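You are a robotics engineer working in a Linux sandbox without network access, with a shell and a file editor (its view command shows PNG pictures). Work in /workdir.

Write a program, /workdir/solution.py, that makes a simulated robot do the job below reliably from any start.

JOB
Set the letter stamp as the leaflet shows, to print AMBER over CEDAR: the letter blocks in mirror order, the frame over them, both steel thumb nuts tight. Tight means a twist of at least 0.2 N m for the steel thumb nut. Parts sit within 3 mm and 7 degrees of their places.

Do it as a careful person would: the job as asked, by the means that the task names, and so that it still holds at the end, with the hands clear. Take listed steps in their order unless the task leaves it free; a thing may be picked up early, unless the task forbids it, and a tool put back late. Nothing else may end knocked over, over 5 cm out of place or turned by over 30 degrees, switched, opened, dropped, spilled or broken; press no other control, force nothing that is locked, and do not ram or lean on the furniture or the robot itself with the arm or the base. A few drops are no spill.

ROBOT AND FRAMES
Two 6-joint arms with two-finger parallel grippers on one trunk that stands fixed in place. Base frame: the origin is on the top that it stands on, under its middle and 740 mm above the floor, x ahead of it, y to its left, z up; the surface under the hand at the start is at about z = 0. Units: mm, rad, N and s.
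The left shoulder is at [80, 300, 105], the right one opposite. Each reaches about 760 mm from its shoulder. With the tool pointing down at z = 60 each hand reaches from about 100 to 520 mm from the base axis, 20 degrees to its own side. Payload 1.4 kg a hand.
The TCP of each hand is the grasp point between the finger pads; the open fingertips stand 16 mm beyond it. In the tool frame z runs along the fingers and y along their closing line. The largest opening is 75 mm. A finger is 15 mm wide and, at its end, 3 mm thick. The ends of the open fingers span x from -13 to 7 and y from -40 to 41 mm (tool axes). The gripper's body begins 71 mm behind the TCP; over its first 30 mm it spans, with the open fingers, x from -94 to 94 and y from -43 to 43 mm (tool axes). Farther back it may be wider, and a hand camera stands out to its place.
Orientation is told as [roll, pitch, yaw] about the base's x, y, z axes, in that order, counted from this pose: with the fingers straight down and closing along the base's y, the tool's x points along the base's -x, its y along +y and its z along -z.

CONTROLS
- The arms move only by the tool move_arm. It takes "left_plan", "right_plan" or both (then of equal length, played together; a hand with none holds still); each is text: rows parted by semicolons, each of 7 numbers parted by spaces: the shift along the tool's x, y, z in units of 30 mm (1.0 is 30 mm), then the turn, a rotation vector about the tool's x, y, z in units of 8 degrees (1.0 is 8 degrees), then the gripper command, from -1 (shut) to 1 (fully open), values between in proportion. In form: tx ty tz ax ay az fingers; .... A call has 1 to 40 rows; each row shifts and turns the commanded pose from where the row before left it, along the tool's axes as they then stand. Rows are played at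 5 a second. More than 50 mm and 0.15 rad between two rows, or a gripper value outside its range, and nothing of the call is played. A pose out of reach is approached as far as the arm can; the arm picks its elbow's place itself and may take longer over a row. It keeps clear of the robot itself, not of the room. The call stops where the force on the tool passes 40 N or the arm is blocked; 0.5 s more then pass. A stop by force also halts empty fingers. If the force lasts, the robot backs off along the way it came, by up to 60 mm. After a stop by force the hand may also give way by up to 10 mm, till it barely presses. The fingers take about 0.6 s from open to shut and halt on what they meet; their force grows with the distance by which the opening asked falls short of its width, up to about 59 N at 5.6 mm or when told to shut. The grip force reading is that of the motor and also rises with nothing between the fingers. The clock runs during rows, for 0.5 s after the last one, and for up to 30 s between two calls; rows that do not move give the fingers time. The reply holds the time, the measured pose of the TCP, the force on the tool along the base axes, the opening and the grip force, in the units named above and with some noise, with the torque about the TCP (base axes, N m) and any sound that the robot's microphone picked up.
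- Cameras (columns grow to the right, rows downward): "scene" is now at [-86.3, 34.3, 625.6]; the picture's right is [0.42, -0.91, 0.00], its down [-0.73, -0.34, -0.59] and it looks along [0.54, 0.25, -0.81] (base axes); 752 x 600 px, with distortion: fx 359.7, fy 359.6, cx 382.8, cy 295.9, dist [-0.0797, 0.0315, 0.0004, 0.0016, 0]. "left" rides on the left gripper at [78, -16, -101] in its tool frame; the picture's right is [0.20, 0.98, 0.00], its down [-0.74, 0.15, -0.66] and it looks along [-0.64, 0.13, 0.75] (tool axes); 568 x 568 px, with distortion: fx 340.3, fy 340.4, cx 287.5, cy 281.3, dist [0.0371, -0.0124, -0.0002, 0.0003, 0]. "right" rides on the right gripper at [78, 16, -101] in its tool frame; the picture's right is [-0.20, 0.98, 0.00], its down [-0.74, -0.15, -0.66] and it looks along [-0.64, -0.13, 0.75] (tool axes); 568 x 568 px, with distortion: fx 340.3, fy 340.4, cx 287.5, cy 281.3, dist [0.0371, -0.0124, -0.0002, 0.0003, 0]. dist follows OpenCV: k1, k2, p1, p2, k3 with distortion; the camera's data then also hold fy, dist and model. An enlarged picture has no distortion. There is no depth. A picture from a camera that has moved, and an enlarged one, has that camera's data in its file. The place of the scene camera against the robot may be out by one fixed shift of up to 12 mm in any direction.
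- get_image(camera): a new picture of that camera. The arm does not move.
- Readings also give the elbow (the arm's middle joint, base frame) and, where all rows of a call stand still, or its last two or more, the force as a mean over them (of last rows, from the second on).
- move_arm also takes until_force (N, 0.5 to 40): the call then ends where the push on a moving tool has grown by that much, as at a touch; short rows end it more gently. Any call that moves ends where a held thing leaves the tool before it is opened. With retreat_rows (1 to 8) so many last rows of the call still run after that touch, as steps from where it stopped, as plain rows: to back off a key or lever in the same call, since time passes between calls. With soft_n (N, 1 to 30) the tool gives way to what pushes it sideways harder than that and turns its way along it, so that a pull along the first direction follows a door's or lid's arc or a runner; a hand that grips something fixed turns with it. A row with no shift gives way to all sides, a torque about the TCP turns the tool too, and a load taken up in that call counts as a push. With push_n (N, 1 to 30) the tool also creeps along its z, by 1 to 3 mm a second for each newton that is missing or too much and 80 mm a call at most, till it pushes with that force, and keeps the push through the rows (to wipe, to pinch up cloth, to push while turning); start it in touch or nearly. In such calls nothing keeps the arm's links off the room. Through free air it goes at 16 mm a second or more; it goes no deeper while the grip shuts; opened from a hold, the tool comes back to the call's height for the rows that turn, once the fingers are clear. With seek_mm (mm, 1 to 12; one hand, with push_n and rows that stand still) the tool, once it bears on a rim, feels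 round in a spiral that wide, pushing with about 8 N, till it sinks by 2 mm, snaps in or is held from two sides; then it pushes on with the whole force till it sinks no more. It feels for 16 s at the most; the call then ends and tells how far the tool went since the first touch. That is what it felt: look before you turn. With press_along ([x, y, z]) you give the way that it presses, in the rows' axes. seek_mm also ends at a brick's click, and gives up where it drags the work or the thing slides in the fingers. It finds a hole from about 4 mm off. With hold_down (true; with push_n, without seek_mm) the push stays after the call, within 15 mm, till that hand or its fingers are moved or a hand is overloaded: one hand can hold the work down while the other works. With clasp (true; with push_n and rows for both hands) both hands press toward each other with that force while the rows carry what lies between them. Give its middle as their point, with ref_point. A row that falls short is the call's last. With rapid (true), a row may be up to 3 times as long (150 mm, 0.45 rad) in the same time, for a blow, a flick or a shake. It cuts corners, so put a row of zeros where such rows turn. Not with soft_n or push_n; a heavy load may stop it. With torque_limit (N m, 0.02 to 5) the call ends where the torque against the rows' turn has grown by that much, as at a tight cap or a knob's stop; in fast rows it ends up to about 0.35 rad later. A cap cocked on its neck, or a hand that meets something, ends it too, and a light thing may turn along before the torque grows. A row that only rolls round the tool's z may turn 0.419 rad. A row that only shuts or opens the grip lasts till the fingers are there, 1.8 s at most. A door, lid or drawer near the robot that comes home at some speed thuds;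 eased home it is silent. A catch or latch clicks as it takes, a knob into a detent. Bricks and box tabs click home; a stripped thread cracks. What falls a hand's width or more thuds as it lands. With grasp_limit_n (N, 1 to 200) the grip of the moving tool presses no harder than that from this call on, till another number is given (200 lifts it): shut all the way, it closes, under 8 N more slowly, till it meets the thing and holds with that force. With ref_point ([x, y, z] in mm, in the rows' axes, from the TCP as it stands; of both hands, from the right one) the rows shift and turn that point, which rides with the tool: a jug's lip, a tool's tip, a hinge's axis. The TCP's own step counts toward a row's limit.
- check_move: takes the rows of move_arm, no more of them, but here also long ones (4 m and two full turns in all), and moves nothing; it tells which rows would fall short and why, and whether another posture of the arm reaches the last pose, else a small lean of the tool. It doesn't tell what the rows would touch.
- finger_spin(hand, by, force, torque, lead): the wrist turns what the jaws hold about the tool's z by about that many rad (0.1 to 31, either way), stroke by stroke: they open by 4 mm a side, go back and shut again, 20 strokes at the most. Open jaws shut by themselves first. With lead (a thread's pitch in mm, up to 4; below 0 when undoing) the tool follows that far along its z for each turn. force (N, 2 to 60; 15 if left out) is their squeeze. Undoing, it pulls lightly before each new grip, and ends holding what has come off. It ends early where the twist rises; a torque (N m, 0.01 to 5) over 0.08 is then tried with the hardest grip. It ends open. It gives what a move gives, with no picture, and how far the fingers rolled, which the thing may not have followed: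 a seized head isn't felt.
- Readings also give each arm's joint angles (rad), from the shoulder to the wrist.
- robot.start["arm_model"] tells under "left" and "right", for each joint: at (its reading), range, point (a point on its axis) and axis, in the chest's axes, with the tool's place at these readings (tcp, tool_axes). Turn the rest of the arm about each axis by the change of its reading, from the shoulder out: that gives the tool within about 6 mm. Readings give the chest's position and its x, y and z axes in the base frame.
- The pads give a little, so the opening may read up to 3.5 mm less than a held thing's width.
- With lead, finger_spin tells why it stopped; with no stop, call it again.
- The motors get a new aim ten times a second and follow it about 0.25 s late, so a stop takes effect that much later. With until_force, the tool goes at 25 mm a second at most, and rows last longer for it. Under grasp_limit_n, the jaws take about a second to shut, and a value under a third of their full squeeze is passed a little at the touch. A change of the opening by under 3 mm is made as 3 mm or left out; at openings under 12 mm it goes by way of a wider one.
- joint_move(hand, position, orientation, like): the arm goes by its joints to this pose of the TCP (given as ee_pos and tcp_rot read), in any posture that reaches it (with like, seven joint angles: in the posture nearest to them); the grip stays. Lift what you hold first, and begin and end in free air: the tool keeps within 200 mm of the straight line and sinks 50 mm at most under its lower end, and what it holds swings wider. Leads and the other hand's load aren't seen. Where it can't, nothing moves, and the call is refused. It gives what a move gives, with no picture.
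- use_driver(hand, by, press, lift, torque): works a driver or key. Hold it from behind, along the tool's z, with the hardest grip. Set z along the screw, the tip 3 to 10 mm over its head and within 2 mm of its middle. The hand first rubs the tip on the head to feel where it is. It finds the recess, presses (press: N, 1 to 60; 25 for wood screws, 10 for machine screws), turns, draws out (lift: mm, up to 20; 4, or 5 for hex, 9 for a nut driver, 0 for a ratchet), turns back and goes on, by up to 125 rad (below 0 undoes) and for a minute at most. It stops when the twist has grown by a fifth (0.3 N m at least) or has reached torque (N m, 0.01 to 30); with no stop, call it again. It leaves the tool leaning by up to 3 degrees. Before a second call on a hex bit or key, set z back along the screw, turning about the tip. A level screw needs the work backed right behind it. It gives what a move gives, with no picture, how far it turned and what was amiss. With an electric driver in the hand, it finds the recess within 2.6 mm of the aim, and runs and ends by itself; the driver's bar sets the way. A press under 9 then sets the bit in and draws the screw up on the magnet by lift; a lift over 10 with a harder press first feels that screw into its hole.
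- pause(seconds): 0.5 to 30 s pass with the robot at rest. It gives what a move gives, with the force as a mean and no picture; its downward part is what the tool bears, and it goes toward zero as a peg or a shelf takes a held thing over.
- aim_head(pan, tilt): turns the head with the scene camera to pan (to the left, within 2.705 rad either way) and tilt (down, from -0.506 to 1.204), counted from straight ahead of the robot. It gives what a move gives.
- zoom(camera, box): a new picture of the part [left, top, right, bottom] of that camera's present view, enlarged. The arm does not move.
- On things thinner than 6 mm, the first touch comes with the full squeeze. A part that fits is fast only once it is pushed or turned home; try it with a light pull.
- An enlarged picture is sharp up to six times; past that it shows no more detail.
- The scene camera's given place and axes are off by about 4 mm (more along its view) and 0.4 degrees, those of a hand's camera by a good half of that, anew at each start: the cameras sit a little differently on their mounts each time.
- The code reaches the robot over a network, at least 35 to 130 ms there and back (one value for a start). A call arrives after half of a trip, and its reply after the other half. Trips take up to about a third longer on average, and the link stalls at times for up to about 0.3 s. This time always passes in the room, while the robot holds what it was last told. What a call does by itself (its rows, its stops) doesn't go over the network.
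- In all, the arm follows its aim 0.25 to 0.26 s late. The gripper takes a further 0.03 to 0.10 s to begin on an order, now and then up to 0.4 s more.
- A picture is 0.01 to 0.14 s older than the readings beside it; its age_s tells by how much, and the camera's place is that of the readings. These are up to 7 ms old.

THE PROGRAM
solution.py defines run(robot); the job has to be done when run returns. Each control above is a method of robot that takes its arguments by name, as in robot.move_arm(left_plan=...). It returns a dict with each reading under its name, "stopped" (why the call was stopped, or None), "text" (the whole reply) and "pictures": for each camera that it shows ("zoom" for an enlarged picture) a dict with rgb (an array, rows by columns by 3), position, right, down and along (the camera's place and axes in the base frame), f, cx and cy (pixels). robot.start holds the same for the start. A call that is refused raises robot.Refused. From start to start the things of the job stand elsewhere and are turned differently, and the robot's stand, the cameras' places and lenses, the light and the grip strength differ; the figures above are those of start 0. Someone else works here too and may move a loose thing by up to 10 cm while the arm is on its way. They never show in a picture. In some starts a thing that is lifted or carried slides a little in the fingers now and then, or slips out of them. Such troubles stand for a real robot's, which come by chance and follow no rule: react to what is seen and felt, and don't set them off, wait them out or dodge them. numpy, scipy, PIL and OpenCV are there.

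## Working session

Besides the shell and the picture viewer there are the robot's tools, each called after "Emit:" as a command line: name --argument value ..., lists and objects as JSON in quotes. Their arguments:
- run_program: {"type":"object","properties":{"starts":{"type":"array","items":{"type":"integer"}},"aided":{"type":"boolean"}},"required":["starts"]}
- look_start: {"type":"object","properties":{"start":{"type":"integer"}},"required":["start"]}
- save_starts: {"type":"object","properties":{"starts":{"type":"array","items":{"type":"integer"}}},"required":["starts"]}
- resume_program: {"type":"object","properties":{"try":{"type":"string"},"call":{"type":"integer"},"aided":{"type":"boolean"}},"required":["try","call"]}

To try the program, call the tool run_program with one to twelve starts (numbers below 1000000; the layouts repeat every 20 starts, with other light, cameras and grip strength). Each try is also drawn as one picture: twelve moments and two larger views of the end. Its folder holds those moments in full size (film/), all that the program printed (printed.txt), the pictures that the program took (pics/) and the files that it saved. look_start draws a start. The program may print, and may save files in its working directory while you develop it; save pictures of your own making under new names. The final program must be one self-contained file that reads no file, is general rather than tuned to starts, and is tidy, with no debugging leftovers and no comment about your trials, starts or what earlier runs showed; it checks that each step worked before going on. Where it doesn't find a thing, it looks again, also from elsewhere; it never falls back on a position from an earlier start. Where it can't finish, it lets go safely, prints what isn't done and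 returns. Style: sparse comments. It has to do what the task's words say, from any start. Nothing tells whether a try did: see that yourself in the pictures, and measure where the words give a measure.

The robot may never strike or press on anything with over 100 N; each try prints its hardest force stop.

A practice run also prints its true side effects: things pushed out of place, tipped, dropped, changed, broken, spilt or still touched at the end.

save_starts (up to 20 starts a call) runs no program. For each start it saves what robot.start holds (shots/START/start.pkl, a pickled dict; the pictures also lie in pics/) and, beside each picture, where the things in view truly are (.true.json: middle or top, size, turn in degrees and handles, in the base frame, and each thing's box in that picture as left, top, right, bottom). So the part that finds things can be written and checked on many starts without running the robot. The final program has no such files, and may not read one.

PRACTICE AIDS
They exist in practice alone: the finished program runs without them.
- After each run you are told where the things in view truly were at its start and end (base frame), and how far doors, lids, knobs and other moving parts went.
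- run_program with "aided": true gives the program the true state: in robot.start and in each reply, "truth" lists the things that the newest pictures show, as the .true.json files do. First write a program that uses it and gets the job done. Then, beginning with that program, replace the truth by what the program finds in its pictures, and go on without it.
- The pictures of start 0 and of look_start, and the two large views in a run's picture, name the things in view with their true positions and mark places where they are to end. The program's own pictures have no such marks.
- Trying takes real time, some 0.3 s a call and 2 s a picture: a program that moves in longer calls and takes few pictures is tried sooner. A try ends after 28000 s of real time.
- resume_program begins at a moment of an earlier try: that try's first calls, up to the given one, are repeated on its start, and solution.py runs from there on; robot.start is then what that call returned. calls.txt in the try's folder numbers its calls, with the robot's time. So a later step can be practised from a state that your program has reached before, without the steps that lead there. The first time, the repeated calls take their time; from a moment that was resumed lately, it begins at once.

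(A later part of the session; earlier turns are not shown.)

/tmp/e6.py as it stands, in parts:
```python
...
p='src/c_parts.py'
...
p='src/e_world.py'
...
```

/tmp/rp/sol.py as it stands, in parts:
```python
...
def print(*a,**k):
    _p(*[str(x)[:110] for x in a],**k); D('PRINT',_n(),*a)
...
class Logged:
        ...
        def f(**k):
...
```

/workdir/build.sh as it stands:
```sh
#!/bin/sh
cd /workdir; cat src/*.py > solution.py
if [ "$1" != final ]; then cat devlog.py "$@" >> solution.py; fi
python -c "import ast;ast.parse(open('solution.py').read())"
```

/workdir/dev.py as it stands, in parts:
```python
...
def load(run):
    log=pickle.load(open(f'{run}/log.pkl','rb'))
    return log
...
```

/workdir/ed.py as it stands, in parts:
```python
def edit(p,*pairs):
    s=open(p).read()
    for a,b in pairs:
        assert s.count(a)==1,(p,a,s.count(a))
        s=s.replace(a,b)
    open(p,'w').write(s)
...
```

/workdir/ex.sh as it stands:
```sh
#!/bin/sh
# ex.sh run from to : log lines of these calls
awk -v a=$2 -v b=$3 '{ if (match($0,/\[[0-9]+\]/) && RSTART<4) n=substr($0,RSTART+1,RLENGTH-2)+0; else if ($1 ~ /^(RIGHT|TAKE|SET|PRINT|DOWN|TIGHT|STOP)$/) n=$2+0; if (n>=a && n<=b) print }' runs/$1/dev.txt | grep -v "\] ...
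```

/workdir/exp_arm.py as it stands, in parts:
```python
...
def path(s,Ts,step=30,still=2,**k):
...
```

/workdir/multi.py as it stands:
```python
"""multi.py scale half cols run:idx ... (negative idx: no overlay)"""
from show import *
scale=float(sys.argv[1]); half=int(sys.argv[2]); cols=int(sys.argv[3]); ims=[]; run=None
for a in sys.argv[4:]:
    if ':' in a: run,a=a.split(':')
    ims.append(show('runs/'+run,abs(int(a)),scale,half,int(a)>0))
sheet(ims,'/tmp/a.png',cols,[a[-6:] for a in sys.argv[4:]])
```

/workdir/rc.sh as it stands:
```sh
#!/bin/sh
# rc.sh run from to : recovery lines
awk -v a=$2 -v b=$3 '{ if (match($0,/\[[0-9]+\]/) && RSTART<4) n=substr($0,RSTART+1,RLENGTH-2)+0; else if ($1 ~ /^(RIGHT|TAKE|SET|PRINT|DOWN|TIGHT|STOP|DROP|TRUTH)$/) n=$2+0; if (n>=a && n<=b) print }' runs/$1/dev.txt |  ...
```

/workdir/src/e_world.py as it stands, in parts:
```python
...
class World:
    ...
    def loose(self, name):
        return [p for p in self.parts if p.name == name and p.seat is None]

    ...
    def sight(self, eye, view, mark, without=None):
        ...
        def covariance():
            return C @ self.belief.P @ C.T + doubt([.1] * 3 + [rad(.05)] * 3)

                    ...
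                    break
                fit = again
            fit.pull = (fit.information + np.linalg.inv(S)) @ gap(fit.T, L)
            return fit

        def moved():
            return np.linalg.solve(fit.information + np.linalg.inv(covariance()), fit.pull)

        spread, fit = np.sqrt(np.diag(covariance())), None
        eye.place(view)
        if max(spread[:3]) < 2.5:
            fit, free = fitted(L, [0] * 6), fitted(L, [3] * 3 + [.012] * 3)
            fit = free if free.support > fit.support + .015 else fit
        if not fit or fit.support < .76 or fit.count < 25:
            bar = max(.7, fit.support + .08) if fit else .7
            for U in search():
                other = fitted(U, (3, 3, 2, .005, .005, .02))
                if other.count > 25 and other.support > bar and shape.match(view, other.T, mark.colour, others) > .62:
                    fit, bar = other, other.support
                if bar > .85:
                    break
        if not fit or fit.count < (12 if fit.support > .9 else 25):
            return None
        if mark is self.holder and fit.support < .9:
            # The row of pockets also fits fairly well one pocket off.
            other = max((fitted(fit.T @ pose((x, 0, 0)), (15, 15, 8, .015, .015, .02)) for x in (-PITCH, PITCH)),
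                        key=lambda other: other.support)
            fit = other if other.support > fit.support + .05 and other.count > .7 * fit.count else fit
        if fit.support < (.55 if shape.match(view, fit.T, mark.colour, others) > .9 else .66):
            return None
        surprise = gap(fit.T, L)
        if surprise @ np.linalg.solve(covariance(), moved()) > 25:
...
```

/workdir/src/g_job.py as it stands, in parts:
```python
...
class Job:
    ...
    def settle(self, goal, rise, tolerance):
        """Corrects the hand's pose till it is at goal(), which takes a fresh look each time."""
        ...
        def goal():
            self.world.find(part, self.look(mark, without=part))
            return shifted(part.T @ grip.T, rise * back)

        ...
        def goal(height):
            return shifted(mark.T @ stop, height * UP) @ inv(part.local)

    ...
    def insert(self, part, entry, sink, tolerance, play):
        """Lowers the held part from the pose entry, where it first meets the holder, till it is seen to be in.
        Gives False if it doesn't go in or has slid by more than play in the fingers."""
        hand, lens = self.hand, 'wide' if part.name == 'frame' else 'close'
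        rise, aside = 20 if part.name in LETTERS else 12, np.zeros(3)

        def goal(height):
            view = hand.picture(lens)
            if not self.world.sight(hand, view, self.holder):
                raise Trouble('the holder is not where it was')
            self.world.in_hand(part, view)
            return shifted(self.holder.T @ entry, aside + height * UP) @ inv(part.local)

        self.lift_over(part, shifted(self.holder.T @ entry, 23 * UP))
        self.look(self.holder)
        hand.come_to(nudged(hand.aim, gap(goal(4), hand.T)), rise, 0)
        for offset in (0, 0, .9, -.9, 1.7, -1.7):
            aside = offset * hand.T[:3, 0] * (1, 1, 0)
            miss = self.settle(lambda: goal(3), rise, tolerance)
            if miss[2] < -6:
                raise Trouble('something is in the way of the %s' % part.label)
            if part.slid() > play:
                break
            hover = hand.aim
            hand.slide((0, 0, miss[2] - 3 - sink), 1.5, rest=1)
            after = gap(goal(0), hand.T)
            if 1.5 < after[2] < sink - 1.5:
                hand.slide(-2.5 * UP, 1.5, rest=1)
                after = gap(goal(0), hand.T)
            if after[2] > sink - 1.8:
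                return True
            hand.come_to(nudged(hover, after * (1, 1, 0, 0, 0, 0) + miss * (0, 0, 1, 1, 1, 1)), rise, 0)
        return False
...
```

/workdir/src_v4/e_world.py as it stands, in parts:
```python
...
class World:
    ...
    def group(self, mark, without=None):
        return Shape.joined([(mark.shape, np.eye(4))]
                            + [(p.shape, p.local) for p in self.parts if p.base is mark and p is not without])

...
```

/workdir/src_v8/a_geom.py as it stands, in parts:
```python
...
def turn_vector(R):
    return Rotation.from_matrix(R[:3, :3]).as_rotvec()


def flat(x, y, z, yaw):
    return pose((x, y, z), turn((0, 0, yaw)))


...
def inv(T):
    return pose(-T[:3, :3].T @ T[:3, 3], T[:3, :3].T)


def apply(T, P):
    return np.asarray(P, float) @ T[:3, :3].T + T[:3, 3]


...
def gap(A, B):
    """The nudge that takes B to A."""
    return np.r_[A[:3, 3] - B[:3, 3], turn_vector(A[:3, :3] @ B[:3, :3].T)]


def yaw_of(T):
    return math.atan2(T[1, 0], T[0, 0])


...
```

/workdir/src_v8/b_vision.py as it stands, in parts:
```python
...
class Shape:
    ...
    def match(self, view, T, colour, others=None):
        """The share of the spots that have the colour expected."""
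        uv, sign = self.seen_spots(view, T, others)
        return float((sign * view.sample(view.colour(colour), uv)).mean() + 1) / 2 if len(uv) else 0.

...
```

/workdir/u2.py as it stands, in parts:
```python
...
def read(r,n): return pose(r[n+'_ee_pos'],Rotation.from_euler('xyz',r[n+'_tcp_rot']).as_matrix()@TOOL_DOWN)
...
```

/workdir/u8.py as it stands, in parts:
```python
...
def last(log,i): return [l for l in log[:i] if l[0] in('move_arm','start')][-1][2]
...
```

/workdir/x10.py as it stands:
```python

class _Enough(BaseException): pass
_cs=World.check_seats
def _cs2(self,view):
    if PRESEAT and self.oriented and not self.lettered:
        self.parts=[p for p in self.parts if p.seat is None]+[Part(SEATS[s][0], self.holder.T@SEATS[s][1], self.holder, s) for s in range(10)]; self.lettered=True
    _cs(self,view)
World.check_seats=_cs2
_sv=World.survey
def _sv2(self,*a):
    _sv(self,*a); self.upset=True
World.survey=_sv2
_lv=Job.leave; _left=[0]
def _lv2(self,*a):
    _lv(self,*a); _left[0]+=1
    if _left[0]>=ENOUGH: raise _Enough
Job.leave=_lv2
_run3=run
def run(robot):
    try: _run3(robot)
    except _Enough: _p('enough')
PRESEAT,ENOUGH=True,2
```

```bash
cd /workdir && ./ex.sh 043_start28 0 120 140 | grep -v "sight\|gather\|\] seat" | cut -c1-130
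```

```text
fingers left True [0.5 1.52 1.55 -0. -0.05 -0.04]
fingers right True [0.16 1.31 -0.5 -0.09 -0.01 0.06]
 [10] orient True 91.94422072709746
 survey R(196.2,180.3,12.0,92) E(195.7,195.9,12.0,92) B(195.1,211.5,12.0,92) M(194.6,227.2,12.0,92) A(194.1,242.8,12.0,92) R(230.2
TAKE 14 frame left lean 0
 [16] find frame [-1.61 -0.98 3.08 0.17 0.92 -0.2 ] 0.5
 [18] find frame [0.04 0.27 -0.2 0.13 0.07 -0.07] 0.5
 [18] settled [0.67 0.4 0.45 -0. 0.08 0.11]
 [20] grip 16.6 True
 [21] in_hand frame standing [-0.88 0.32 0.13 0.02 -0.07 0.1 ] 0.99 216
DOWN 21 frame slid 0.0
 [24] in_hand frame [0.09 -0.04 0.02 -0.02 0.01 0.05] 0.99 215
TAKE 29 frame left lean 4
 [31] find frame [0.01 1.09 -0.14 0. 0. -0.03] 0.1
 [33] find frame [0.13 -0.17 -1.72 0.15 0.61 0.08] 0.6
 [33] settled [0.02 0.48 -2.74 0.33 0.77 0. ]
 [35] grip 58.3 True
 [36] in_hand frame standing [-0.68 0.24 0.1 0.05 -0. 0.04] 1.0 237
 [40] in_hand frame [-0.02 0.05 0.29 0.03 -0.11 0.05] 0.96 239
 [42] in_hand frame [-0.02 0.01 0.29 0.03 -0.06 0.07] 0.95 239
 [44] in_hand frame [0.01 0.01 0.21 0.02 0.31 0.1 ] 0.93 236
 [46] in_hand frame [0.02 0.02 0.16 0.02 0.7 0.09] 0.97 235
 [48] in_hand frame [0.04 0.03 0.14 0.01 1.02 0.07] 0.96 236
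 [50] in_hand frame [0.03 0.04 0.09 0.01 1.1 0.08] 0.97 235
 [52] in_hand frame [0.04 0.04 0.02 -0.01 1.47 0.08] 0.96 237
 [54] in_hand frame [0.06 0.06 -0.02 0. 1.9 0.08] 0.96 239
 [54] settled [1.24 -2.61 -1.06 -0.4 0.78 0.03]
 STOP 55 stopped in row 10 (left hand): the force on the tool passed its limit at 41 N 
PRINT 55 Looking again: the left hand stopped: stopped in row 10 (left hand): the force on the tool passed its limit at 41 N 
 survey R(183.5,168.0,12.0,92) E(183.2,183.4,12.0,92) B(182.3,199.3,12.0,92) M(182.0,214.8,12.0,92) A(180.6,230.6,12.0,92) R(216.8
DOWN 65 frame slid 0.4
 [67] in_hand frame [0. 0.09 -1.13 -0.12 2.4 0.03] 0.98 238
TAKE 72 frame left lean 8
 [74] find frame [-0.43 0.16 1.74 -0. 0. -0.22] 0.1
 [76] find frame [0.1 0.15 0. 0. -0. 0.05] 0.1
 [76] settled [-0.52 -0.36 0.32 -0. -0.17 -0.3 ]
 [78] grip 58.3 True
 [79] in_hand frame standing [-0.4 0.13 0.75 0.06 -0.11 0.13] 0.95 240
 [84] in_hand frame [-0.19 0.09 0.73 -0.02 -0.17 0.06] 0.98 243
 [86] in_hand frame [-0.2 0.13 0.93 -0.07 -0.15 0.04] 0.97 243
 [88] in_hand frame [-0.23 0.14 0.93 -0.1 -0.13 0.02] 0.93 244
 [90] in_hand frame [-0.28 0.14 0.97 -0.13 -0.14 0.02] 0.98 244
 [92] in_hand frame [-0.25 0.17 0.98 -0.18 -0.15 -0.01] 0.98 244
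 [94] in_hand frame [-0.27 0.15 1.01 -0.23 -0.3 0. ] 0.99 244
 [96] in_hand frame [-0.36 0.16 0.97 -0.26 -1.39 -0.01] 0.95 244
 [98] in_hand frame [-0.35 0.16 1. -0.33 -1.66 0. ] 0.97 243
 [98] settled [0.25 1.19 3.77 -0.36 -0.17 -0.02]
 try 99 [-0.8, -0.4, -0.4]
 [100] in_hand frame [-0.46 0.2 0.97 -0.32 -1.83 -0. ] 0.97 243
SET 104 frame
 [108] settled [-0.18 0.09 0.66 -0.21 -0.21 -0.07]
SET 112 frame
```

```bash
cd /workdir && ./ex.sh 043_start28 37 56 140 | grep "sight"; ./py - <<'EOF'
import pickle,numpy as np,sys
exec(open('show.py').read().split("if __name__")[0])
np.set_printoptions(precision=1,suppress=True,linewidth=160)
for run,a,b in (('043_start28',38,56),('043_start28',82,100),('042_start36',37,53)):
    log=pickle.load(open('runs/%s/log.pkl'%run,'rb')); fits={f[0]:f for f in pickle.load(open('runs/%s/fits.pkl'%run,'rb'))}
    print(run)
    for i in range(a,b):
        n,k,r=log[i]
        if i in fits and n=='get_image':
            d=dict(fits[i][4]); g=inv(d['holder'])@d['frame']
            if g[0,0]<0: g=g@flat(0,0,0,math.pi)
            print(i,'frame in holder',g[:3,3],np.degrees(turn_vector(g)),'| M',np.array(log[i-1][2]['left_ee_pos']),np.degrees(log[i-1][2]['left_tcp_rot']),'F',log[i-1][2]['left_wrist_force'])
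EOF
```

```text
 [39] sight left holder [1.43, 0.75, -2.42, 0.18, 0.4 , -0.12]), 0.92, 87) 0.2
 [40] sight left holder [-0.03, 0.01, 0.02, 0.05, 0.15, -0.02]), 0.93, 87) 0.1
 [42] sight left holder [-0.67, -2.09, 0.83, 0.52, 0.83, 0.93]), 0.8, 91) 0.6
 [44] sight left holder [-0.7 , -1.71, -0.35, 0.13, 0.97, -0.05]), 0.84, 89) 0.5
 [46] sight left holder [-0.07, 1.17, 0.2 , 0.2 , -0.04, -0.03]), 0.79, 92) 0.7
 [48] sight left holder [-0.32, -1.84, -0.63, 0.05, 0.91, 0.04]), 0.83, 87) 0.6
 [50] sight left holder [-0.21, -0.12, -0.25, 0.23, 0.7 , 0.38]), 0.77, 106) 0.6
 [52] sight left holder [-0.28, 1.65, -0.46, 0.3 , 0.65, 0.1 ]), 0.84, 88) 0.8
 [54] sight left holder [-0.19, -2.27, -0.37, -0.13, 0.91, 0.09]), 0.85, 106) 0.6
043_start28
39 frame in holder [-0.5  3.5 76.4] [-0.7 -0.2  0.2] | M [201.6 195.9  83. ] [  2.8   1.3 -87.5] F [-0.2, -0.7, 0.6]Traceback (most recent call last):
  File "<stdin>", line 12, in <module>
KeyError: 'left_ee_pos'
```

```bash
cd /workdir && cat > /tmp/q4.py <<'EOF'
import pickle,numpy as np,sys
exec(open('show.py').read().split("if __name__")[0])
np.set_printoptions(precision=1,suppress=True,linewidth=160)
for spec in sys.argv[1:]:
    run,a,b=spec.split(':'); a,b=int(a),int(b)
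    log=pickle.load(open('runs/%s/log.pkl'%run,'rb')); fits={f[0]:f for f in pickle.load(open('runs/%s/fits.pkl'%run,'rb'))}
    print(run); last=None
    for i in range(a,b):
        n,k,r=log[i]
        if n=='move_arm': last=r; side='left' if 'left_plan' in k else 'right'
        if i in fits and n=='get_image' and last:
            d=dict(fits[i][4]); g=inv(d['holder'])@d['frame']
            if g[0,0]<0: g=g@flat(0,0,0,math.pi)
            print(i,g[:3,3],np.degrees(turn_vector(g)),'| M',np.array(last[side+'_ee_pos']),np.degrees(last[side+'_tcp_rot']),'F',last[side+'_wrist_force'],np.degrees(last[side+'_joint angles']))
EOF
./py /tmp/q4.py 043_start28:38:56 043_start28:82:101 042_start36:37:54; ./py multi.py 1.3 0 2 043_start28:42 54
```

```text
043_start28
39 [-0.5  3.5 76.4] [-0.7 -0.2  0.2] | M [201.6 195.9  83. ] [  2.8   1.3 -87.5] F [-0.2, -0.7, 0.6] [ 48.3 -14.6   0.  127.2  66.7  93.  -39.2]
40 [-0.4  3.6 76.1] [-0.8 -0.1  0.2] | M [201.6 195.9  83. ] [  2.8   1.3 -87.5] F [-0.2, -0.7, 0.6] [ 48.3 -14.6   0.  127.2  66.7  93.  -39.2]
42 [ 2.7 -0.1 44.2] [-0.9  0.2 -1.2] | M [205.  196.6  51.5] [  2.2   1.4 -87.9] F [-0.2, 0.0, -0.7] [ 47.2 -12.1   0.  132.6  59.2  92.6 -40.7]
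44 [ 1.7 -0.2 43.3] [-0.7 -0.3  0.2] | M [205.4 194.4  50.9] [  1.4   1.6 -86.6] F [0.3, -0.1, 5.7] [ 47.  -10.7   0.  131.7  59.4  92.1 -39.6]
46 [-1.6 -0.1 43.3] [ 0.5 -0.3  0.3] | M [205.4 192.1  50.7] [  0.4   1.2 -86.7] F [-0.1, -2.3, 8.5] [ 46.5 -10.1   0.  131.1  59.6  91.1 -40.2]
48 [ 2.1 -0.3 44. ] [-0.4 -0.3 -0. ] | M [205.5 194.7  51. ] [  1.    0.7 -87. ] F [0.1, -1.2, 2.5] [ 46.3 -11.3   0.  131.9  59.3  91.2 -40.8]
50 [-1.3  0.5 43.2] [-0.1 -0.4 -0. ] | M [205.1 191.3  50.4] [  0.6   0.9 -86.9] F [1.5, -2.8, 14.0] [ 46.7 -10.4   0.  131.4  59.3  91.  -40.2]
52 [-2.1 -0.4 43.8] [ 0.  -0.3  0. ] | M [206.1 192.1  50.3] [  0.4   0.5 -86.9] F [0.3, -1.2, 13.0] [ 46.1 -10.5   0.  131.4  59.2  90.6 -40.8]
54 [ 2.7  1.  44.1] [-0.8 -0.4 -0. ] | M [204.8 195.   50.3] [  0.5   0.  -86.9] F [0.0, -2.5, 16.3] [ 45.7 -11.6   0.  132.2  59.1  90.4 -41.3]
043_start28
83 [ 2.8  2.5 66.6] [ 0.2 -1.2  0.1] | M [204.2 203.5  80.2] [-3.3  7.6 92.4] F [0.2, -0.8, -0.4] [ 13.3 -32.8   0.  139.8  67.7  83.6 106.3]
84 [ 1.1  2.7 64.3] [ 0.2 -1.3  0.2] | M [204.2 203.5  80.2] [-3.3  7.6 92.4] F [0.2, -0.8, -0.4] [ 13.3 -32.8   0.  139.8  67.7  83.6 106.3]
86 [-1.4  0.1 44.5] [-0.2  0.3  0. ] | M [207.4 201.9  60. ] [-3.6  9.2 92. ] F [-0.7, -0.6, -0.5] [ 12.  -31.8   0.  144.4  61.6  82.  104.7]
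88 [-0.4  1.3 44.1] [ 0.4 -0.1 -0.1] | M [206.4 202.7  59. ] [-3.1  8.6 91.9] F [0.9, -0.3, -0.9] [ 12.2 -31.4   0.  144.3  61.9  82.4 104.7]
90 [14.8 -1.7 46.7] [-1.   0.3  0.1] | M [207.7 203.   58.8] [-3.5  8.7 91.9] F [0.3, 0.9, -0.7] [ 12.  -31.5   0.  144.5  61.5  82.4 104.6]
92 [-0.6  1.8 43.6] [ 0.6 -0.4 -0.1] | M [205.6 188.5  56.7] [-2.5  8.6 92. ] F [0.3, 0.9, 9.8] [ 17.7 -30.1   0.  144.2  60.6  82.8 110.3]
94 [-0.3 -2.3 44.2] [-0.  -0.5 -0. ] | M [208.6 189.1  56.8] [-3.   8.8 91.9] F [0.0, 3.5, 10.6] [ 17.1 -29.9   0.  144.2  60.   82.7 109.6]
96 [-12.    1.6  41.7] [ 0.1 -0.5  0. ] | M [205.2 190.2  55.4] [-3.   9.8 91.9] F [-0.1, 3.9, 14.1] [ 16.1 -31.    0.  145.3  59.9  81.7 108.6]
98 [-1.1  0.3 39.2] [ 0.2 -0.4  0. ] | M [206.7 202.6  53.8] [-3.2  9.9 92. ] F [0.4, -0.3, -0.2] [ 10.9 -31.3   0.  145.8  60.1  81.1 103.6]
100 [-0.6 -0.5 32. ] [-0.  -0.6  0.1] | M [208.2 203.   47. ] [-3.3  9.9 92.1] F [-0.8, -0.4, -0.4] [ 10.6 -30.7   0.  147.1  58.1  81.1 103.4]
042_start36
38 [-0.8 -2.5 62.3] [-0.4 -0.   0.6] | M [254.2  15.4  75.7] [  0.2   0.  -93.7] F [0.8, -1.1, -0.9] [ 59.8  24.5   0.   85.9  69.5  90.1 -33.8]
39 [-0.6 -2.4 61.9] [-0.  -0.1  0.6] | M [254.2  15.4  75.7] [  0.2   0.  -93.7] F [0.8, -1.1, -0.9] [ 59.8  24.5   0.   85.9  69.5  90.1 -33.8]
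41 [14.7  0.8 46.1] [ 0.7 -0.3  0.1] | M [257.2  14.9  58.4] [  0.1   0.  -94.2] F [0.2, -1.1, 0.3] [ 59.5  25.5   0.   88.5  65.9  90.1 -34.7]
43 [-14.5  -1.2  41.6] [ 0.5 -0.2 -0.3] | M [257.3  29.   55.1] [ -0.5   0.  -94.5] F [0.8, 0.4, 0.6] [ 58.2  23.3   0.   92.4  64.7  89.6 -36.3]
45 [-0.8  1.1 43.7] [-0.1  0.2  0.3] | M [258.   15.3  56.9] [ -1.    0.5 -94. ] F [-1.5, -0.5, -0.3] [ 59.1  26.5   0.   87.4  67.   89.4 -35. ]
47 [15.5  0.6 42.6] [0.  0.2 0.2] | M [257.2  14.1  55.2] [ -0.9   0.5 -94.1] F [-0.3, -0.5, 0.2] [ 59.3  26.6   0.   87.7  66.7  89.6 -34.8]
49 [-16.8  -1.7  45.5] [ 0.4 -1.4 -0.5] | M [257.   30.4  56.5] [ -1.1   0.1 -94.5] F [0.2, 0.0, 0.1] [ 58.   23.3   0.   92.   65.4  89.2 -36.5]
51 [ 0.9  0.9 42.4] [ 0.  -1.   0.4] | M [257.4  13.   54.6] [ -1.3   1.2 -94. ] F [-0.7, 0.6, 2.6] [ 59.4  27.7   0.   86.3  67.7  89.6 -34.6]
53 [ 1.  -0.2 30. ] [-1.4 -3.   0.2] | M [256.6  13.7  43.5] [ -1.7   1.3 -94. ] F [-1.0, 0.7, -0.5] [ 59.3  28.3   0.   88.   65.7  89.3 -34.7]
```

View /tmp/a.png

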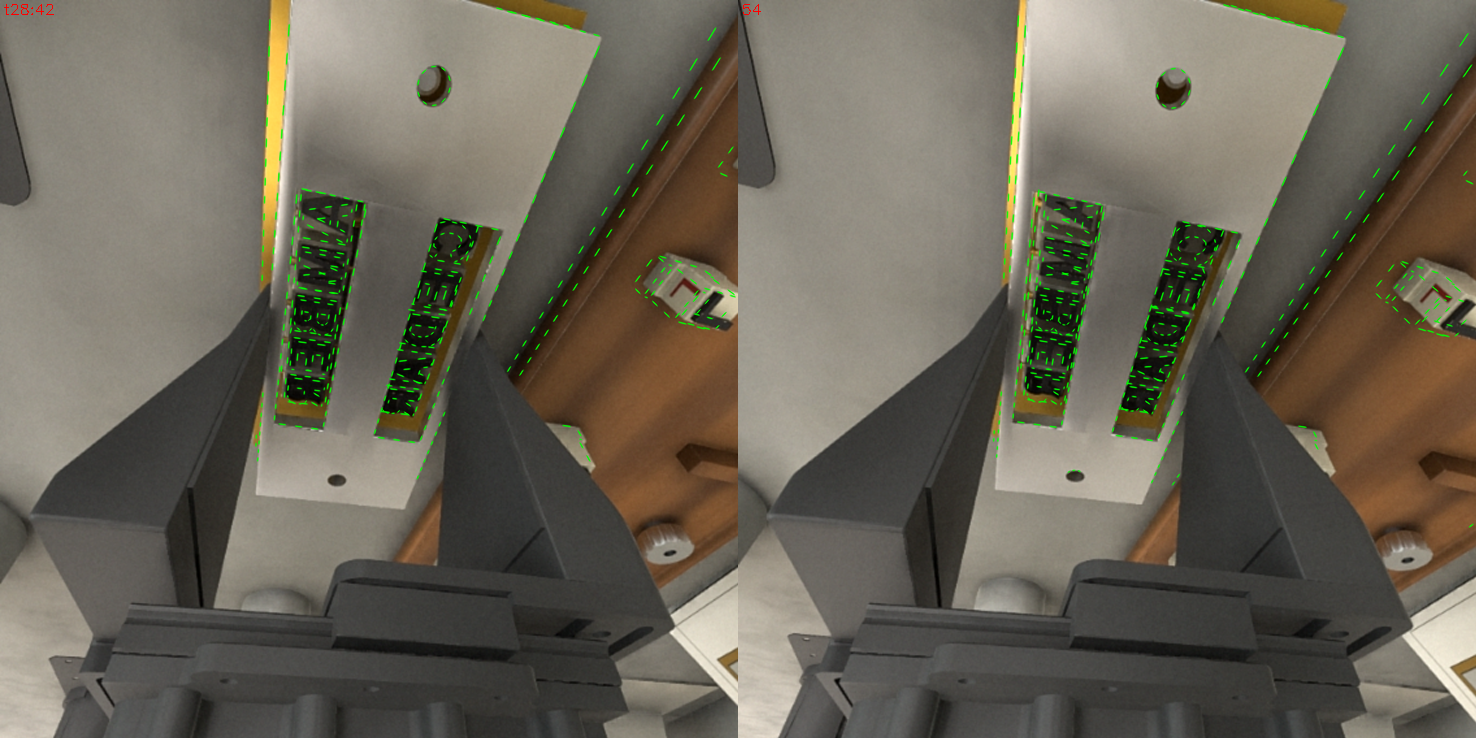

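```bash
cd /workdir && cat > /tmp/q5.py <<'EOF'
import glob,re,numpy as np,sys
for f in sorted(glob.glob('runs/03[89]_*/dev.txt')+glob.glob('runs/04*_*/dev.txt')):
    L=open(f).read().split('\n'); held=''; out=[]; fr=[]; prev=None
    for a in L:
        if a.startswith('TAKE'): held=a.split()[2]
        if a.startswith('SET') or a.startswith('PRINT'): held=''
        m=re.match(r'  \[(\d+)\] sight (left|right) holder \(array\(\[(.*)\]\), (?:np.float64\()?([\d.]+)\)?, (\d+)',a)
        if m:
            v=[float(x) for x in m.group(3).split(',')]
            if np.hypot(*v[:2])>9: out.append('%s:%s d%.0f s%s n%s (prev %s)'%(m.group(1),held,np.hypot(*v[:2]),m.group(4),m.group(5),prev))
            if held=='frame': fr.append(m.group(4)[1:])
            prev=m.group(4)
    print(f[5:16],' '.join(fr)[:90]); 
    for o in out[:7]: print('     ',o)
EOF
./py /tmp/q5.py
```

```text
038_start22 .88 .9 .91 .88
      26:A d10 s0.97 n128 (prev None)
038_start35 .94 .93 .86 .96
      13: d13 s0.98 n161 (prev None)
      477:nut d10 s0.87 n234 (prev 0.96)
      766:nut d14 s0.88 n307 (prev 0.6)
039_start39 .89 .93 .92 .91 .96 .96 .93 .93 .91
      38: d25 s0.87 n197 (prev None)
040_start43 .96 .96 .88 .94 .94
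      13: d29 s0.91 n161 (prev None)
040_start44 .87 .88 .9 .79 .76 .87 .8 .92 .87 .88 .85 .89 .88
      13: d18 s0.93 n170 (prev None)
      325:frame d10 s0.9 n71 (prev 0.88)
      335:frame d19 s0.92 n83 (prev 0.8)
040_start45 .94 .93 .91 .92 .93 .93
      13: d15 s0.97 n193 (prev None)
040_start46 .92 .92 .8 .93 .88
      24:A d11 s1.0 n196 (prev None)
040_start47 .89 .89 .8 .87 .86 .9 .92
      13: d27 s0.95 n176 (prev None)
040_start48 .98 .98 .95 .92 .92 .93
041_start20 
041_start25 .91 .9 .87 .85 .83 .87 .91 .84 .8 .77 .87 .89 .85 .87 .82 .84 .85 .95 .95 .87 .9 .9 .9 .84
      606:frame d11 s0.85 n76 (prev 0.87)
      632:frame d13 s0.85 n83 (prev 0.84)
      674:frame d15 s0.9 n78 (prev 0.9)
      676:frame d13 s0.84 n82 (prev 0.9)
      719:frame d11 s0.9 n68 (prev 0.81)
      737:frame d16 s0.81 n85 (prev 0.85)
041_start28 
041_start36 .92 .91 .93 .93 .94 .94 .94 .95 .92 .93 .94 .91 .92 .92 .93 .93 .92 .92 .92 .89
042_start36 .91 .87 .83 .87 .84 .8 .79 .89 .82 .88 .92 .83
      14: d14 s0.8 n317 (prev None)
      41:frame d15 s0.84 n105 (prev 0.87)
      43:frame d15 s0.8 n107 (prev 0.84)
      47:frame d15 s0.89 n78 (prev 0.79)
      49:frame d15 s0.82 n102 (prev 0.89)
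043_start28 .92 .93 .8 .84 .79 .83 .77 .84 .85 .87 .9 .9 .9 .91 .81 .82 .88 .88 .85 .9
      90:frame d14 s0.91 n89 (prev 0.9)
      96:frame d12 s0.88 n98 (prev 0.82)
```

```bash
cd /workdir && cat > /tmp/q6.py <<'EOF'
import glob,re,numpy as np,sys,pickle
for f in sorted(glob.glob('runs/03[4-9]_*/dev.txt')+glob.glob('runs/04*_*/dev.txt')):
    try: log=pickle.load(open(f.replace('dev.txt','log.pkl'),'rb'))
    except Exception: continue
    L=open(f).read().split('\n'); out=[]; other=[]
    for a in L:
        m=re.match(r'  \[(\d+)\] in_hand (\w+)  \[',a)
        if m:
            i=int(m.group(1)); j=i
            while log[j][0]!='move_arm': j-=1
            side='left' if 'left_plan' in log[j][1] else 'right'
            F=log[j][2][side+'_wrist_force'][2]
            if m.group(2)=='frame': out.append('%.0f'%F)
            else: other.append(F)
        if a.startswith('   try') and out and out[-1]!='|' and 'frame' in last: out.append('|')
        last=a if 'in_hand' in a else (last if 'last' in dir() else '')
    if out: print(f[5:16],' '.join(out)[:90],'   others>4N: %d/%d'%(sum(np.array(other)>4),len(other)))
EOF
./py /tmp/q6.py
```

```text
034_start39 0 0 1 0 |    others>4N: 3/45
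034_start40 -0 -0 -1 0 -0 -0 |    others>4N: 4/66
034_start41 -1 -0 -0 1 |    others>4N: 6/60
034_start42 -0 -0 0 |    others>4N: 5/78
038_start22 1 3 -1    others>4N: 1/62
038_start35 1 0 | -1    others>4N: 18/92
039_start39 -0 -0 | 1    others>4N: 0/6
040_start43 -0 1 | -0    others>4N: 3/69
040_start44 -0 1 4 6 | 25 29 4 -0 3 1 | 0    others>4N: 1/48
040_start45 0 0 -0 | -0    others>4N: 2/50
040_start46 -0 -0 | 0    others>4N: 4/62
040_start47 -0 0 0 0 | -0    others>4N: 16/64
040_start48 -2 1 -0 | -1    others>4N: 4/57
041_start25 -0 -0 -0 4 4 9 9 | 26 30 6 1 2 -0 3 -1 0 -1 -0 -1 -0 0 -0 -1 6 21 -0 -0 1 -1 2 6 6 | 24 6     others>4N: 1/49
042_start36 -1 -1 0 1 -0 0 0 3 | -0    others>4N: 0/0
043_start28 -0 1 -1 6 8 2 14 13 16 0 -0 -0 -1 -1 10 11 14 -0 | -0    others>4N: 0/0
```

```bash
cd /workdir && cat replay.py | head -50; cat > /tmp/e3.py <<'EOF'
import sys; sys.path.insert(0,'/workdir')
from ed import *
edit('src/e_world.py',
("""        spread, fit = np.sqrt(np.diag(covariance())), None
""","""        spread, fit = np.sqrt(np.diag(covariance())), None
        veiled = any(p.base is eye for p in self.loose('frame'))
"""),
("if not fit or fit.support < .76 or fit.count < 25:","if not fit or fit.support < (.66 if veiled else .76) or fit.count < 25:"),
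("if mark is self.holder and fit.support < .9:","if mark is self.holder and fit.support < .9 and not veiled:"))
edit('src/g_job.py',
("""        hand, lens = self.hand, 'wide' if part.name == 'frame' else 'close'
""","""        hand, (lens, gauge) = self.hand, ('wide', 5) if part.name == 'frame' else ('close', 3)
"""),
("gap(goal(4), hand.T)), rise, 0)","gap(goal(gauge + 1), hand.T)), rise, 0)"),
("self.settle(lambda: goal(3), rise, tolerance)","self.settle(lambda: goal(gauge), rise, tolerance)"),
("miss[2] - 3 - sink)","miss[2] - gauge - sink)"))
s=open('src/g_job.py').read().replace('gauge','clear'); open('src/g_job.py','w').write(s)
EOF
./py /tmp/e3.py; grep -n "clear" src/g_job.py
```

```text
"""replay.py RUN [extra.py]: runs the present sources on the logged replies of a run"""
import sys,glob,os
import dev
class Fake:
    class Refused(Exception): pass
    def __init__(s,run):
        s.run=run; s.log=dev.load(run); s.i=0; s.start=dict(s.log[0][2])
    def __getattr__(s,n):
        def f(**k):
            s.i+=1
            if s.i>=len(s.log) or s.log[s.i][0]!=n: raise SystemExit('replay ends at %d: %s'%(s.i,n))
            r=dict(s.log[s.i][2])
            if r.get('pictures'): r['pictures']={list(r['pictures'])[0]:dev.pic(s.run,s.i)}
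            return r
        return f
if __name__=='__main__':
    run=os.path.abspath('runs/'+sys.argv[1])
    src=''.join(open(f).read() for f in sorted(glob.glob('src/*.py'))+['devlog.py']+sys.argv[2:])
    os.makedirs('/tmp/rp',exist_ok=True); os.chdir('/tmp/rp'); open('sol.py','w').write(src)
    g={'__name__':'sol'}; exec(compile(src,'sol.py','exec'),g); g['run'](Fake(run))
114:        """Carries the held part to the pose T, clear of what stands on the way."""
199:        hand, (lens, clear) = self.hand, ('wide', 5) if part.name == 'frame' else ('close', 3)
211:        hand.come_to(nudged(hand.aim, gap(goal(clear + 1), hand.T)), rise, 0)
214:            miss = self.settle(lambda: goal(clear), rise, tolerance)
220:            hand.slide((0, 0, miss[2] - clear - sink), 1.5, rest=1)
375:        """Gets the hands clear and empty, and finds where everything is."""
```

```bash
cd /workdir && cat > /tmp/q7.py <<'EOF'
import pickle,numpy as np,sys
exec(open('show.py').read().split("if __name__")[0])
np.set_printoptions(precision=1,suppress=True,linewidth=160)
for spec in sys.argv[1:]:
    run,a,b=spec.split(':'); a,b=int(a),int(b)
    log=pickle.load(open('runs/%s/log.pkl'%run,'rb')); fits={f[0]:f for f in pickle.load(open('runs/%s/fits.pkl'%run,'rb'))}
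    print(run); H=None
    for i in range(0,b):
        n,k,r=log[i]; tr={t['name']:t for t in r.get('truth',[])}
        if 'brass letter holder' in tr: H=tr['brass letter holder']
        if i>=a and i in fits and n=='get_image' and 'locking frame' in tr:
            d=dict(fits[i][4]); g=inv(d['holder'])@d['frame']
            if g[0,0]<0: g=g@flat(0,0,0,math.pi)
            Fr=tr['locking frame']; HT=flat(*H['centre'][:2],0,yaw_of(d['holder']))
            t=apply(inv(HT),np.array(Fr['centre'],float))-(0,0,2.75)
            print(i,g[:3,3],np.degrees(turn_vector(g)),'true',t,Fr['yaw']-H['yaw'],Fr['tilt'])
EOF
./py /tmp/q7.py 043_start28:38:56 043_start28:82:101 041_start25:595:640
```

```text
043_start28
39 [-0.5  3.5 76.4] [-0.7 -0.2  0.2] true [-0.9  3.  72.2] -180.0 1
40 [-0.4  3.6 76.1] [-0.8 -0.1  0.2] true [-0.9  3.  72.2] -180.0 1
42 [ 2.7 -0.1 44.2] [-0.9  0.2 -1.2] true [-0.  -1.  41.2] -180.0 1
44 [ 1.7 -0.2 43.3] [-0.7 -0.3  0.2] true [-2.  -0.9 41.2] -179.0 1
46 [-1.6 -0.1 43.3] [ 0.5 -0.3  0.3] true [-5.  -0.8 41.2] -179.0 2
48 [ 2.1 -0.3 44. ] [-0.4 -0.3 -0. ] true [-2.  -0.9 41.2] -179.0 1
50 [-1.3  0.5 43.2] [-0.1 -0.4 -0. ] true [-5.  -0.8 41.2] -179.0 2
52 [-2.1 -0.4 43.8] [ 0.  -0.3  0. ] true [-5.1 -1.8 41.2] -179.0 2
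54 [ 2.7  1.  44.1] [-0.8 -0.4 -0. ] true [-2.   0.1 41.2] -179.0 2
043_start28
83 [ 2.8  2.5 66.6] [ 0.2 -1.2  0.1] true [ 1.1  3.  64.2] 1.0 2
84 [ 1.1  2.7 64.3] [ 0.2 -1.3  0.2] true [ 1.1  3.  64.2] 1.0 2
86 [-1.4  0.1 44.5] [-0.2  0.3  0. ] true [-1.   0.  44.2] 0.0 2
88 [-0.4  1.3 44.1] [ 0.4 -0.1 -0.1] true [ 0.   1.  43.2] 0.0 1
90 [14.8 -1.7 46.7] [-1.   0.3  0.1] true [ 1.  -1.  43.2] 0.0 2
92 [-0.6  1.8 43.6] [ 0.6 -0.4 -0.1] true [-13.    1.5  41.2] 0.0 1
94 [-0.3 -2.3 44.2] [-0.  -0.5 -0. ] true [-12.1  -1.6  41.2] 0.0 1
96 [-12.    1.6  41.7] [ 0.1 -0.5  0. ] true [-11.    1.4  41.2] 0.0 2
98 [-1.1  0.3 39.2] [ 0.2 -0.4  0. ] true [-0.  -0.  38.2] 0.0 1
100 [-0.6 -0.5 32. ] [-0.  -0.6  0.1] true [-0.  -1.  31.2] 0.0 1
041_start25
595 [-180.3 -165.    18.2] [ -0.   -0.  -53.3] true [-178.1 -168.6   18.2] -234.0 0
598 [-181.  -166.2   18. ] [ -0.4  -0.2 -52.9] true [-178.6 -169.9   18.2] -233.0 0
601 [ 2.4 -4.9 58.2] [ 0.1  0.9 -0.8] true [ 3.3 -5.1 57.2] -181.0 1
602 [ 2.6 -5.  57.8] [ 0.3  0.8 -0.8] true [ 3.3 -5.1 57.2] -181.0 1
604 [ 1.1 -2.4 44.6] [ 0.4  0.4 -0.2] true [ 2.1 -2.4 44.2] -180.0 1
606 [11.6  1.3 46. ] [0.2 1.4 0. ] true [ 0.   0.  43.2] -180.0 0
608 [-0.5  1.4 44. ] [ 0.2  0.8 -0.1] true [-10.8  -0.2  41.2] -180.0 0
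610 [-0.1 -1.6 43.5] [0.4 0.4 0.3] true [-11.3  -1.6  41.2] -180.0 0
612 [ 1.4  1.8 42.9] [-0.1  0.6 -0.2] true [-10.2   1.1  41.2] -180.0 0
614 [-1.5 -0.6 42.7] [-0.4  0.4  0.1] true [-12.6  -1.   41.2] -180.0 1
616 [ 3.9  0.3 36. ] [-0.4  0.6  0.4] true [-13.   -0.1  41.2] -180.0 1
618 [ 4.4  0.6 35.1] [-0.4  0.6  0.5] true [-12.6  -1.1  41.2] -180.0 1
620 [-4.7 -2.5 40.9] [ 0.1  0.9 -0.3] true [-17.2  -2.9  40.2] -180.0 1
622 [-0.6  1.4 43.6] [ 0.1 -0.1 -0. ] true [-12.5   1.2  42.2] -180.0 0
624 [ 0.6 -1.1 42. ] [-0.1 -0.2  0. ] true [-11.3  -1.5  41.2] -180.0 0
626 [-1.3 -0.3 42.8] [-0.1  0.1  0.1] true [-13.9  -0.5  42.2] -180.0 0
628 [ 1.6  0.1 42.1] [-0.2 -0.2  0.2] true [-10.8  -0.2  41.2] -180.0 0
630 [-1.5  1.  45. ] [-0.   0.1 -0.1] true [-13.   -0.1  43.2] -180.0 0
632 [12.2  1.2 46.3] [-0.3  0.6 -0.1] true [-12.6  -1.   42.2] -180.0 0
```

```bash
cd /workdir && (timeout 500 ./py replay.py 043_start28 x10.py 2>&1 | tail -2; grep "sight left holder" /tmp/rp/dev.txt | tail -8 | cut -c1-120; timeout 200 ./py replay.py 042_start36 x10.py 2>&1 | tail -1; grep "sight left holder" /tmp/rp/dev.txt | tail -5 | cut -c1-120)
```

```text
calls 102 pics 46
replay ends at 102: get_image
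  [86] sight left holder (array([-0.31,  0.51, -0.28,  0.03,  0.17, -0.06]), 0.9, 94) 0.2
  [88] sight left holder (array([-0.11,  0.33, -0.21,  0.15,  0.01, -0.14]), 0.9, 113) 0.2
  [90] sight left holder (array([-0.28, -0.32,  0.16, -0.  ,  0.04, -0.08]), 0.85, 112) 0.2
  [92] sight left holder (array([-0.43,  0.36, -0.03,  0.  ,  0.01, -0.03]), 0.84, 87) 0.4
  [94] sight left holder (array([-0.19, -0.22, -0.23, -0.01,  0.08, -0.02]), 0.86, 106) 0.2
  [96] sight left holder (array([-0.79,  0.22, -0.36,  0.03,  0.1 , -0.05]), 0.88, 103) 0.2
  [98] sight left holder (array([ 0.6 ,  0.61,  0.54,  0.02, -0.03,  0.1 ]), 0.88, 104) 0.2
  [100] sight left holder (array([ 0.49,  0.52,  0.57, -0.03,  0.13,  0.09]), 0.84, 162) 0.4
replay ends at 55: get_image
  [45] sight left holder (array([-0.18, -0.04, -0.08, -0.03,  0.08, -0.11]), 0.78, 96) 0.4
  [47] sight left holder (array([-0.02, -0.25, -0.05,  0.02,  0.03,  0.02]), 0.82, 88) 0.4
  [49] sight left holder (array([-0.06, -0.48, -1.68,  0.33,  0.59,  0.18]), 0.78, 102) 0.4
  [51] sight left holder (array([-0.09,  0.28,  0.04,  0.01,  0.06,  0.02]), 0.85, 94) 0.2
  [53] sight left holder (array([ 0.62,  0.62,  0.8 , -0.06, -1.25,  0.32]), 0.88, 168) 0.2
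```

```bash
cd /workdir && sed -i 's/^PRESEAT,ENOUGH=.*/PRESEAT,ENOUGH=True,1/' x10.py && ./build.sh x10.py
```

```text
(no output)
```

Emit:
resume_program --try "041_start25" --call 775 --aided true

```text
start 25: the program ran to its end; ended at 2303 s after 161 calls; force stops 1, the hardest at 41 N; side effects: none; picture: runs/044_start25/film.png
truly, at the start (base frame, mm): brass letter holder middle [156.0, -19.0, 21.0], turned 158.0 degrees; letter a middle [347.0, 151.0, 19.0], turned -84.0 degrees; letter a middle [352.0, 109.0, 19.0], turned -84.0 degrees; letter b middle [357.0, 67.0, 19.0], turned -84.0 degrees; letter c middle [361.0, 26.0, 19.0], turned -84.0 degrees; letter d middle [366.0, -16.0, 19.0], turned -84.0 degrees; letter e middle [370.0, -58.0, 19.0], turned -84.0 degrees; letter e middle [375.0, -100.0, 19.0], turned -84.0 degrees; letter m middle [313.0, 63.0, 19.0], turned -84.0 degrees; letter r middle [322.0, -21.0, 19.0], turned -84.0 degrees; letter r middle [327.0, -63.0, 19.0], turned -84.0 degrees; locking frame middle [412.0, 92.0, 21.0], turned -84.0 degrees; steel thumb nut middle [425.0, -26.0, 14.0], turned 96.0 degrees; steel thumb nut middle [431.0, -83.0, 14.0], turned 96.0 degrees; mould pipe middle [433.0, -225.0, 50.0], turned -90.0 degrees; mould pipe middle [343.0, -225.0, 50.0], turned -90.0 degrees
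truly, at the end (base frame, mm): brass letter holder middle [156.0, -19.0, 21.0], turned 158.0 degrees; letter a middle [176.0, -9.0, 25.0], turned 157.0 degrees; letter a middle [120.0, -23.0, 25.0], turned 158.0 degrees; letter b middle [149.0, -35.0, 25.0], turned 158.0 degrees; letter c middle [133.0, 9.0, 25.0], turned 158.0 degrees; letter d middle [162.0, -3.0, 25.0], turned 158.0 degrees; letter e middle [148.0, 3.0, 25.0], turned 158.0 degrees; letter e middle [164.0, -40.0, 25.0], turned 158.0 degrees; letter m middle [135.0, -29.0, 25.0], turned 158.0 degrees; letter r middle [178.0, -46.0, 25.0], turned 158.0 degrees; letter r middle [191.0, -15.0, 25.0], turned 158.0 degrees; locking frame middle [156.0, -18.0, 24.0], turned -22.0 degrees; steel thumb nut middle [215.0, -43.0, 41.0], turned 97.0 degrees; steel thumb nut middle [335.0, 65.0, 14.0], turned 136.0 degrees; letter p middle [315.0, 10.0, 19.0], turned -101.0 degrees; cross divider middle [262.0, 390.0, 29.0], turned -90.0 degrees
calls 162 pics 58
enough
```

```bash
cd /workdir && ./rc.sh 044_start25 0 170 | grep -v touch; sed -i 's/^PRESEAT,ENOUGH=.*/PRESEAT,ENOUGH=False,1/' x10.py && ./build.sh x10.py
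```

```text
 [13] tumbled fallen nut 1.38 (([276, -95, 5]), 180)
RIGHT 15 fallen nut right cost 57.0 w 25.4 phi -180 pick [ 0.01 -0. -1 ] put [ 0. 0. -1] at [370. 0. 11] tilt 180
 [20] tumbled fallen nut 1.18 (([273, -96, 5 ]), 180)
RIGHT 20 fallen nut right cost 53.6 w 25.4 phi -180 pick [-0. -0. -1] put [ 0. 0. -1] at [370. 0. 11] tilt 180
TAKE 20 fallen nut right lean 180
 [55] tumbled fallen nut 1.4 (([367, 1, 11]), 180)
RIGHT 55 fallen nut right cost 49.8 w 25.4 phi -150 pick [ 0.5 -0.01 -0] put [-0.69 0. -0] at [160. 60. 13] tilt 106
 [60] tumbled fallen nut 1.34 (([367, 1, 11]), 180)
RIGHT 60 fallen nut right cost 43.2 w 25.4 phi -150 pick [ 0.5 -0. -0] put [-0.69 0. -0] at [160. 60. 13] tilt 106
TAKE 60 fallen nut right lean 150
 [94] tumbled fallen nut 1.1 (([164, 57.2 , 12]), 90)
RIGHT 94 fallen nut left cost 10.2 w 25.4 phi -60 pick [ 0.5 -0. -0] put [-0.69 0. -0] at [340. 60. 17] tilt 16
 [99] tumbled fallen nut 1.27 (([165, 56, 12]), 91)
RIGHT 99 fallen nut left cost 7.6 w 25.4 phi -65 pick [ 0.43 -0. -0 ] put [-0.69 0. -0] at [340. 60. 17] tilt 21
TAKE 99 fallen nut left lean 65
SET 161 nut
```

Emit:
resume_program --try "041_start20" --call 170 --aided true

```text
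start 20: the program ran to its end; ended at 4394 s after 654 calls; force stops 1, the hardest at 43 N; side effects: none; picture: runs/045_start20/film.png
truly, at the start (base frame, mm): brass letter holder middle [258.0, 111.0, 21.0], turned -88.0 degrees; letter a middle [396.0, 174.0, 19.0], turned -91.0 degrees; letter a middle [395.0, 132.0, 19.0], turned -91.0 degrees; letter b middle [395.0, 90.0, 19.0], turned -91.0 degrees; letter c middle [394.0, 48.0, 19.0], turned -91.0 degrees; letter d middle [393.0, 6.0, 19.0], turned -91.0 degrees; letter e middle [392.0, -36.0, 19.0], turned -91.0 degrees; letter e middle [391.0, -78.0, 19.0], turned -91.0 degrees; letter m middle [351.0, 91.0, 19.0], turned -91.0 degrees; letter r middle [349.0, 7.0, 19.0], turned -91.0 degrees; letter r middle [348.0, -35.0, 19.0], turned -91.0 degrees; locking frame middle [453.0, 107.0, 21.0], turned -91.0 degrees; steel thumb nut middle [451.0, -11.0, 14.0], turned 89.0 degrees; steel thumb nut middle [450.0, -69.0, 14.0], turned 89.0 degrees; mould pipe middle [433.0, -225.0, 50.0], turned -90.0 degrees; mould pipe middle [343.0, -225.0, 50.0], turned -90.0 degrees
truly, at the end (base frame, mm): brass letter holder middle [258.0, 111.0, 21.0], turned -88.0 degrees; letter a middle [404.0, 167.0, 19.0], turned -91.0 degrees; letter a middle [276.0, 80.0, 25.0], turned -88.0 degrees; letter b middle [206.0, -5.0, 9.0], turned -22.0 degrees; letter c middle [403.0, 41.0, 19.0], turned -91.0 degrees; letter d middle [402.0, -1.0, 19.0], turned -91.0 degrees; letter e middle [401.0, -43.0, 19.0], turned -91.0 degrees; letter e middle [401.0, -85.0, 19.0], turned -91.0 degrees; letter m middle [276.0, 96.0, 25.0], turned -88.0 degrees; letter r middle [358.0, 0.0, 19.0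], turned -91.0 degrees; letter r middle [357.0, -42.0, 19.0], turned -91.0 degrees; locking frame middle [466.0, 99.0, 21.0], turned -91.0 degrees; steel thumb nut middle [460.0, -18.0, 14.0], turned 89.0 degrees; steel thumb nut middle [459.0, -76.0, 14.0], turned 89.0 degrees; cross divider middle [262.0, 390.0, 29.0], turned -90.0 degrees; cross divider middle [228.0, 390.0, 29.0], turned -90.0 degrees
Looking again: something is in the way to the fallen letter
Looking again: something is in the way to the fallen letter
Looking again: something is in the way to the fallen letter
Looking again: something is in the way to the fallen letter
Looking again: the left hand stopped: stopped in row 5 (left hand): the force on the tool passed its limit at 43 N (the readi
Looking again: something is in the way to the fallen letter
Looking again: the fallen letter was not gripped
Looking again: something is in the way to the fallen letter
Looking again: no letter B can be brought to the holder
Looking again: something is in the way to the fallen letter
Looking again: no letter B can be brought to the holder
Looking again: the fallen letter was not gripped
Looking again: the fallen letter was not gripped
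Not done: the letter R is not in its place; the letter E is not in its place; the letter B is not in its place; the lett
calls 655 pics 390
```

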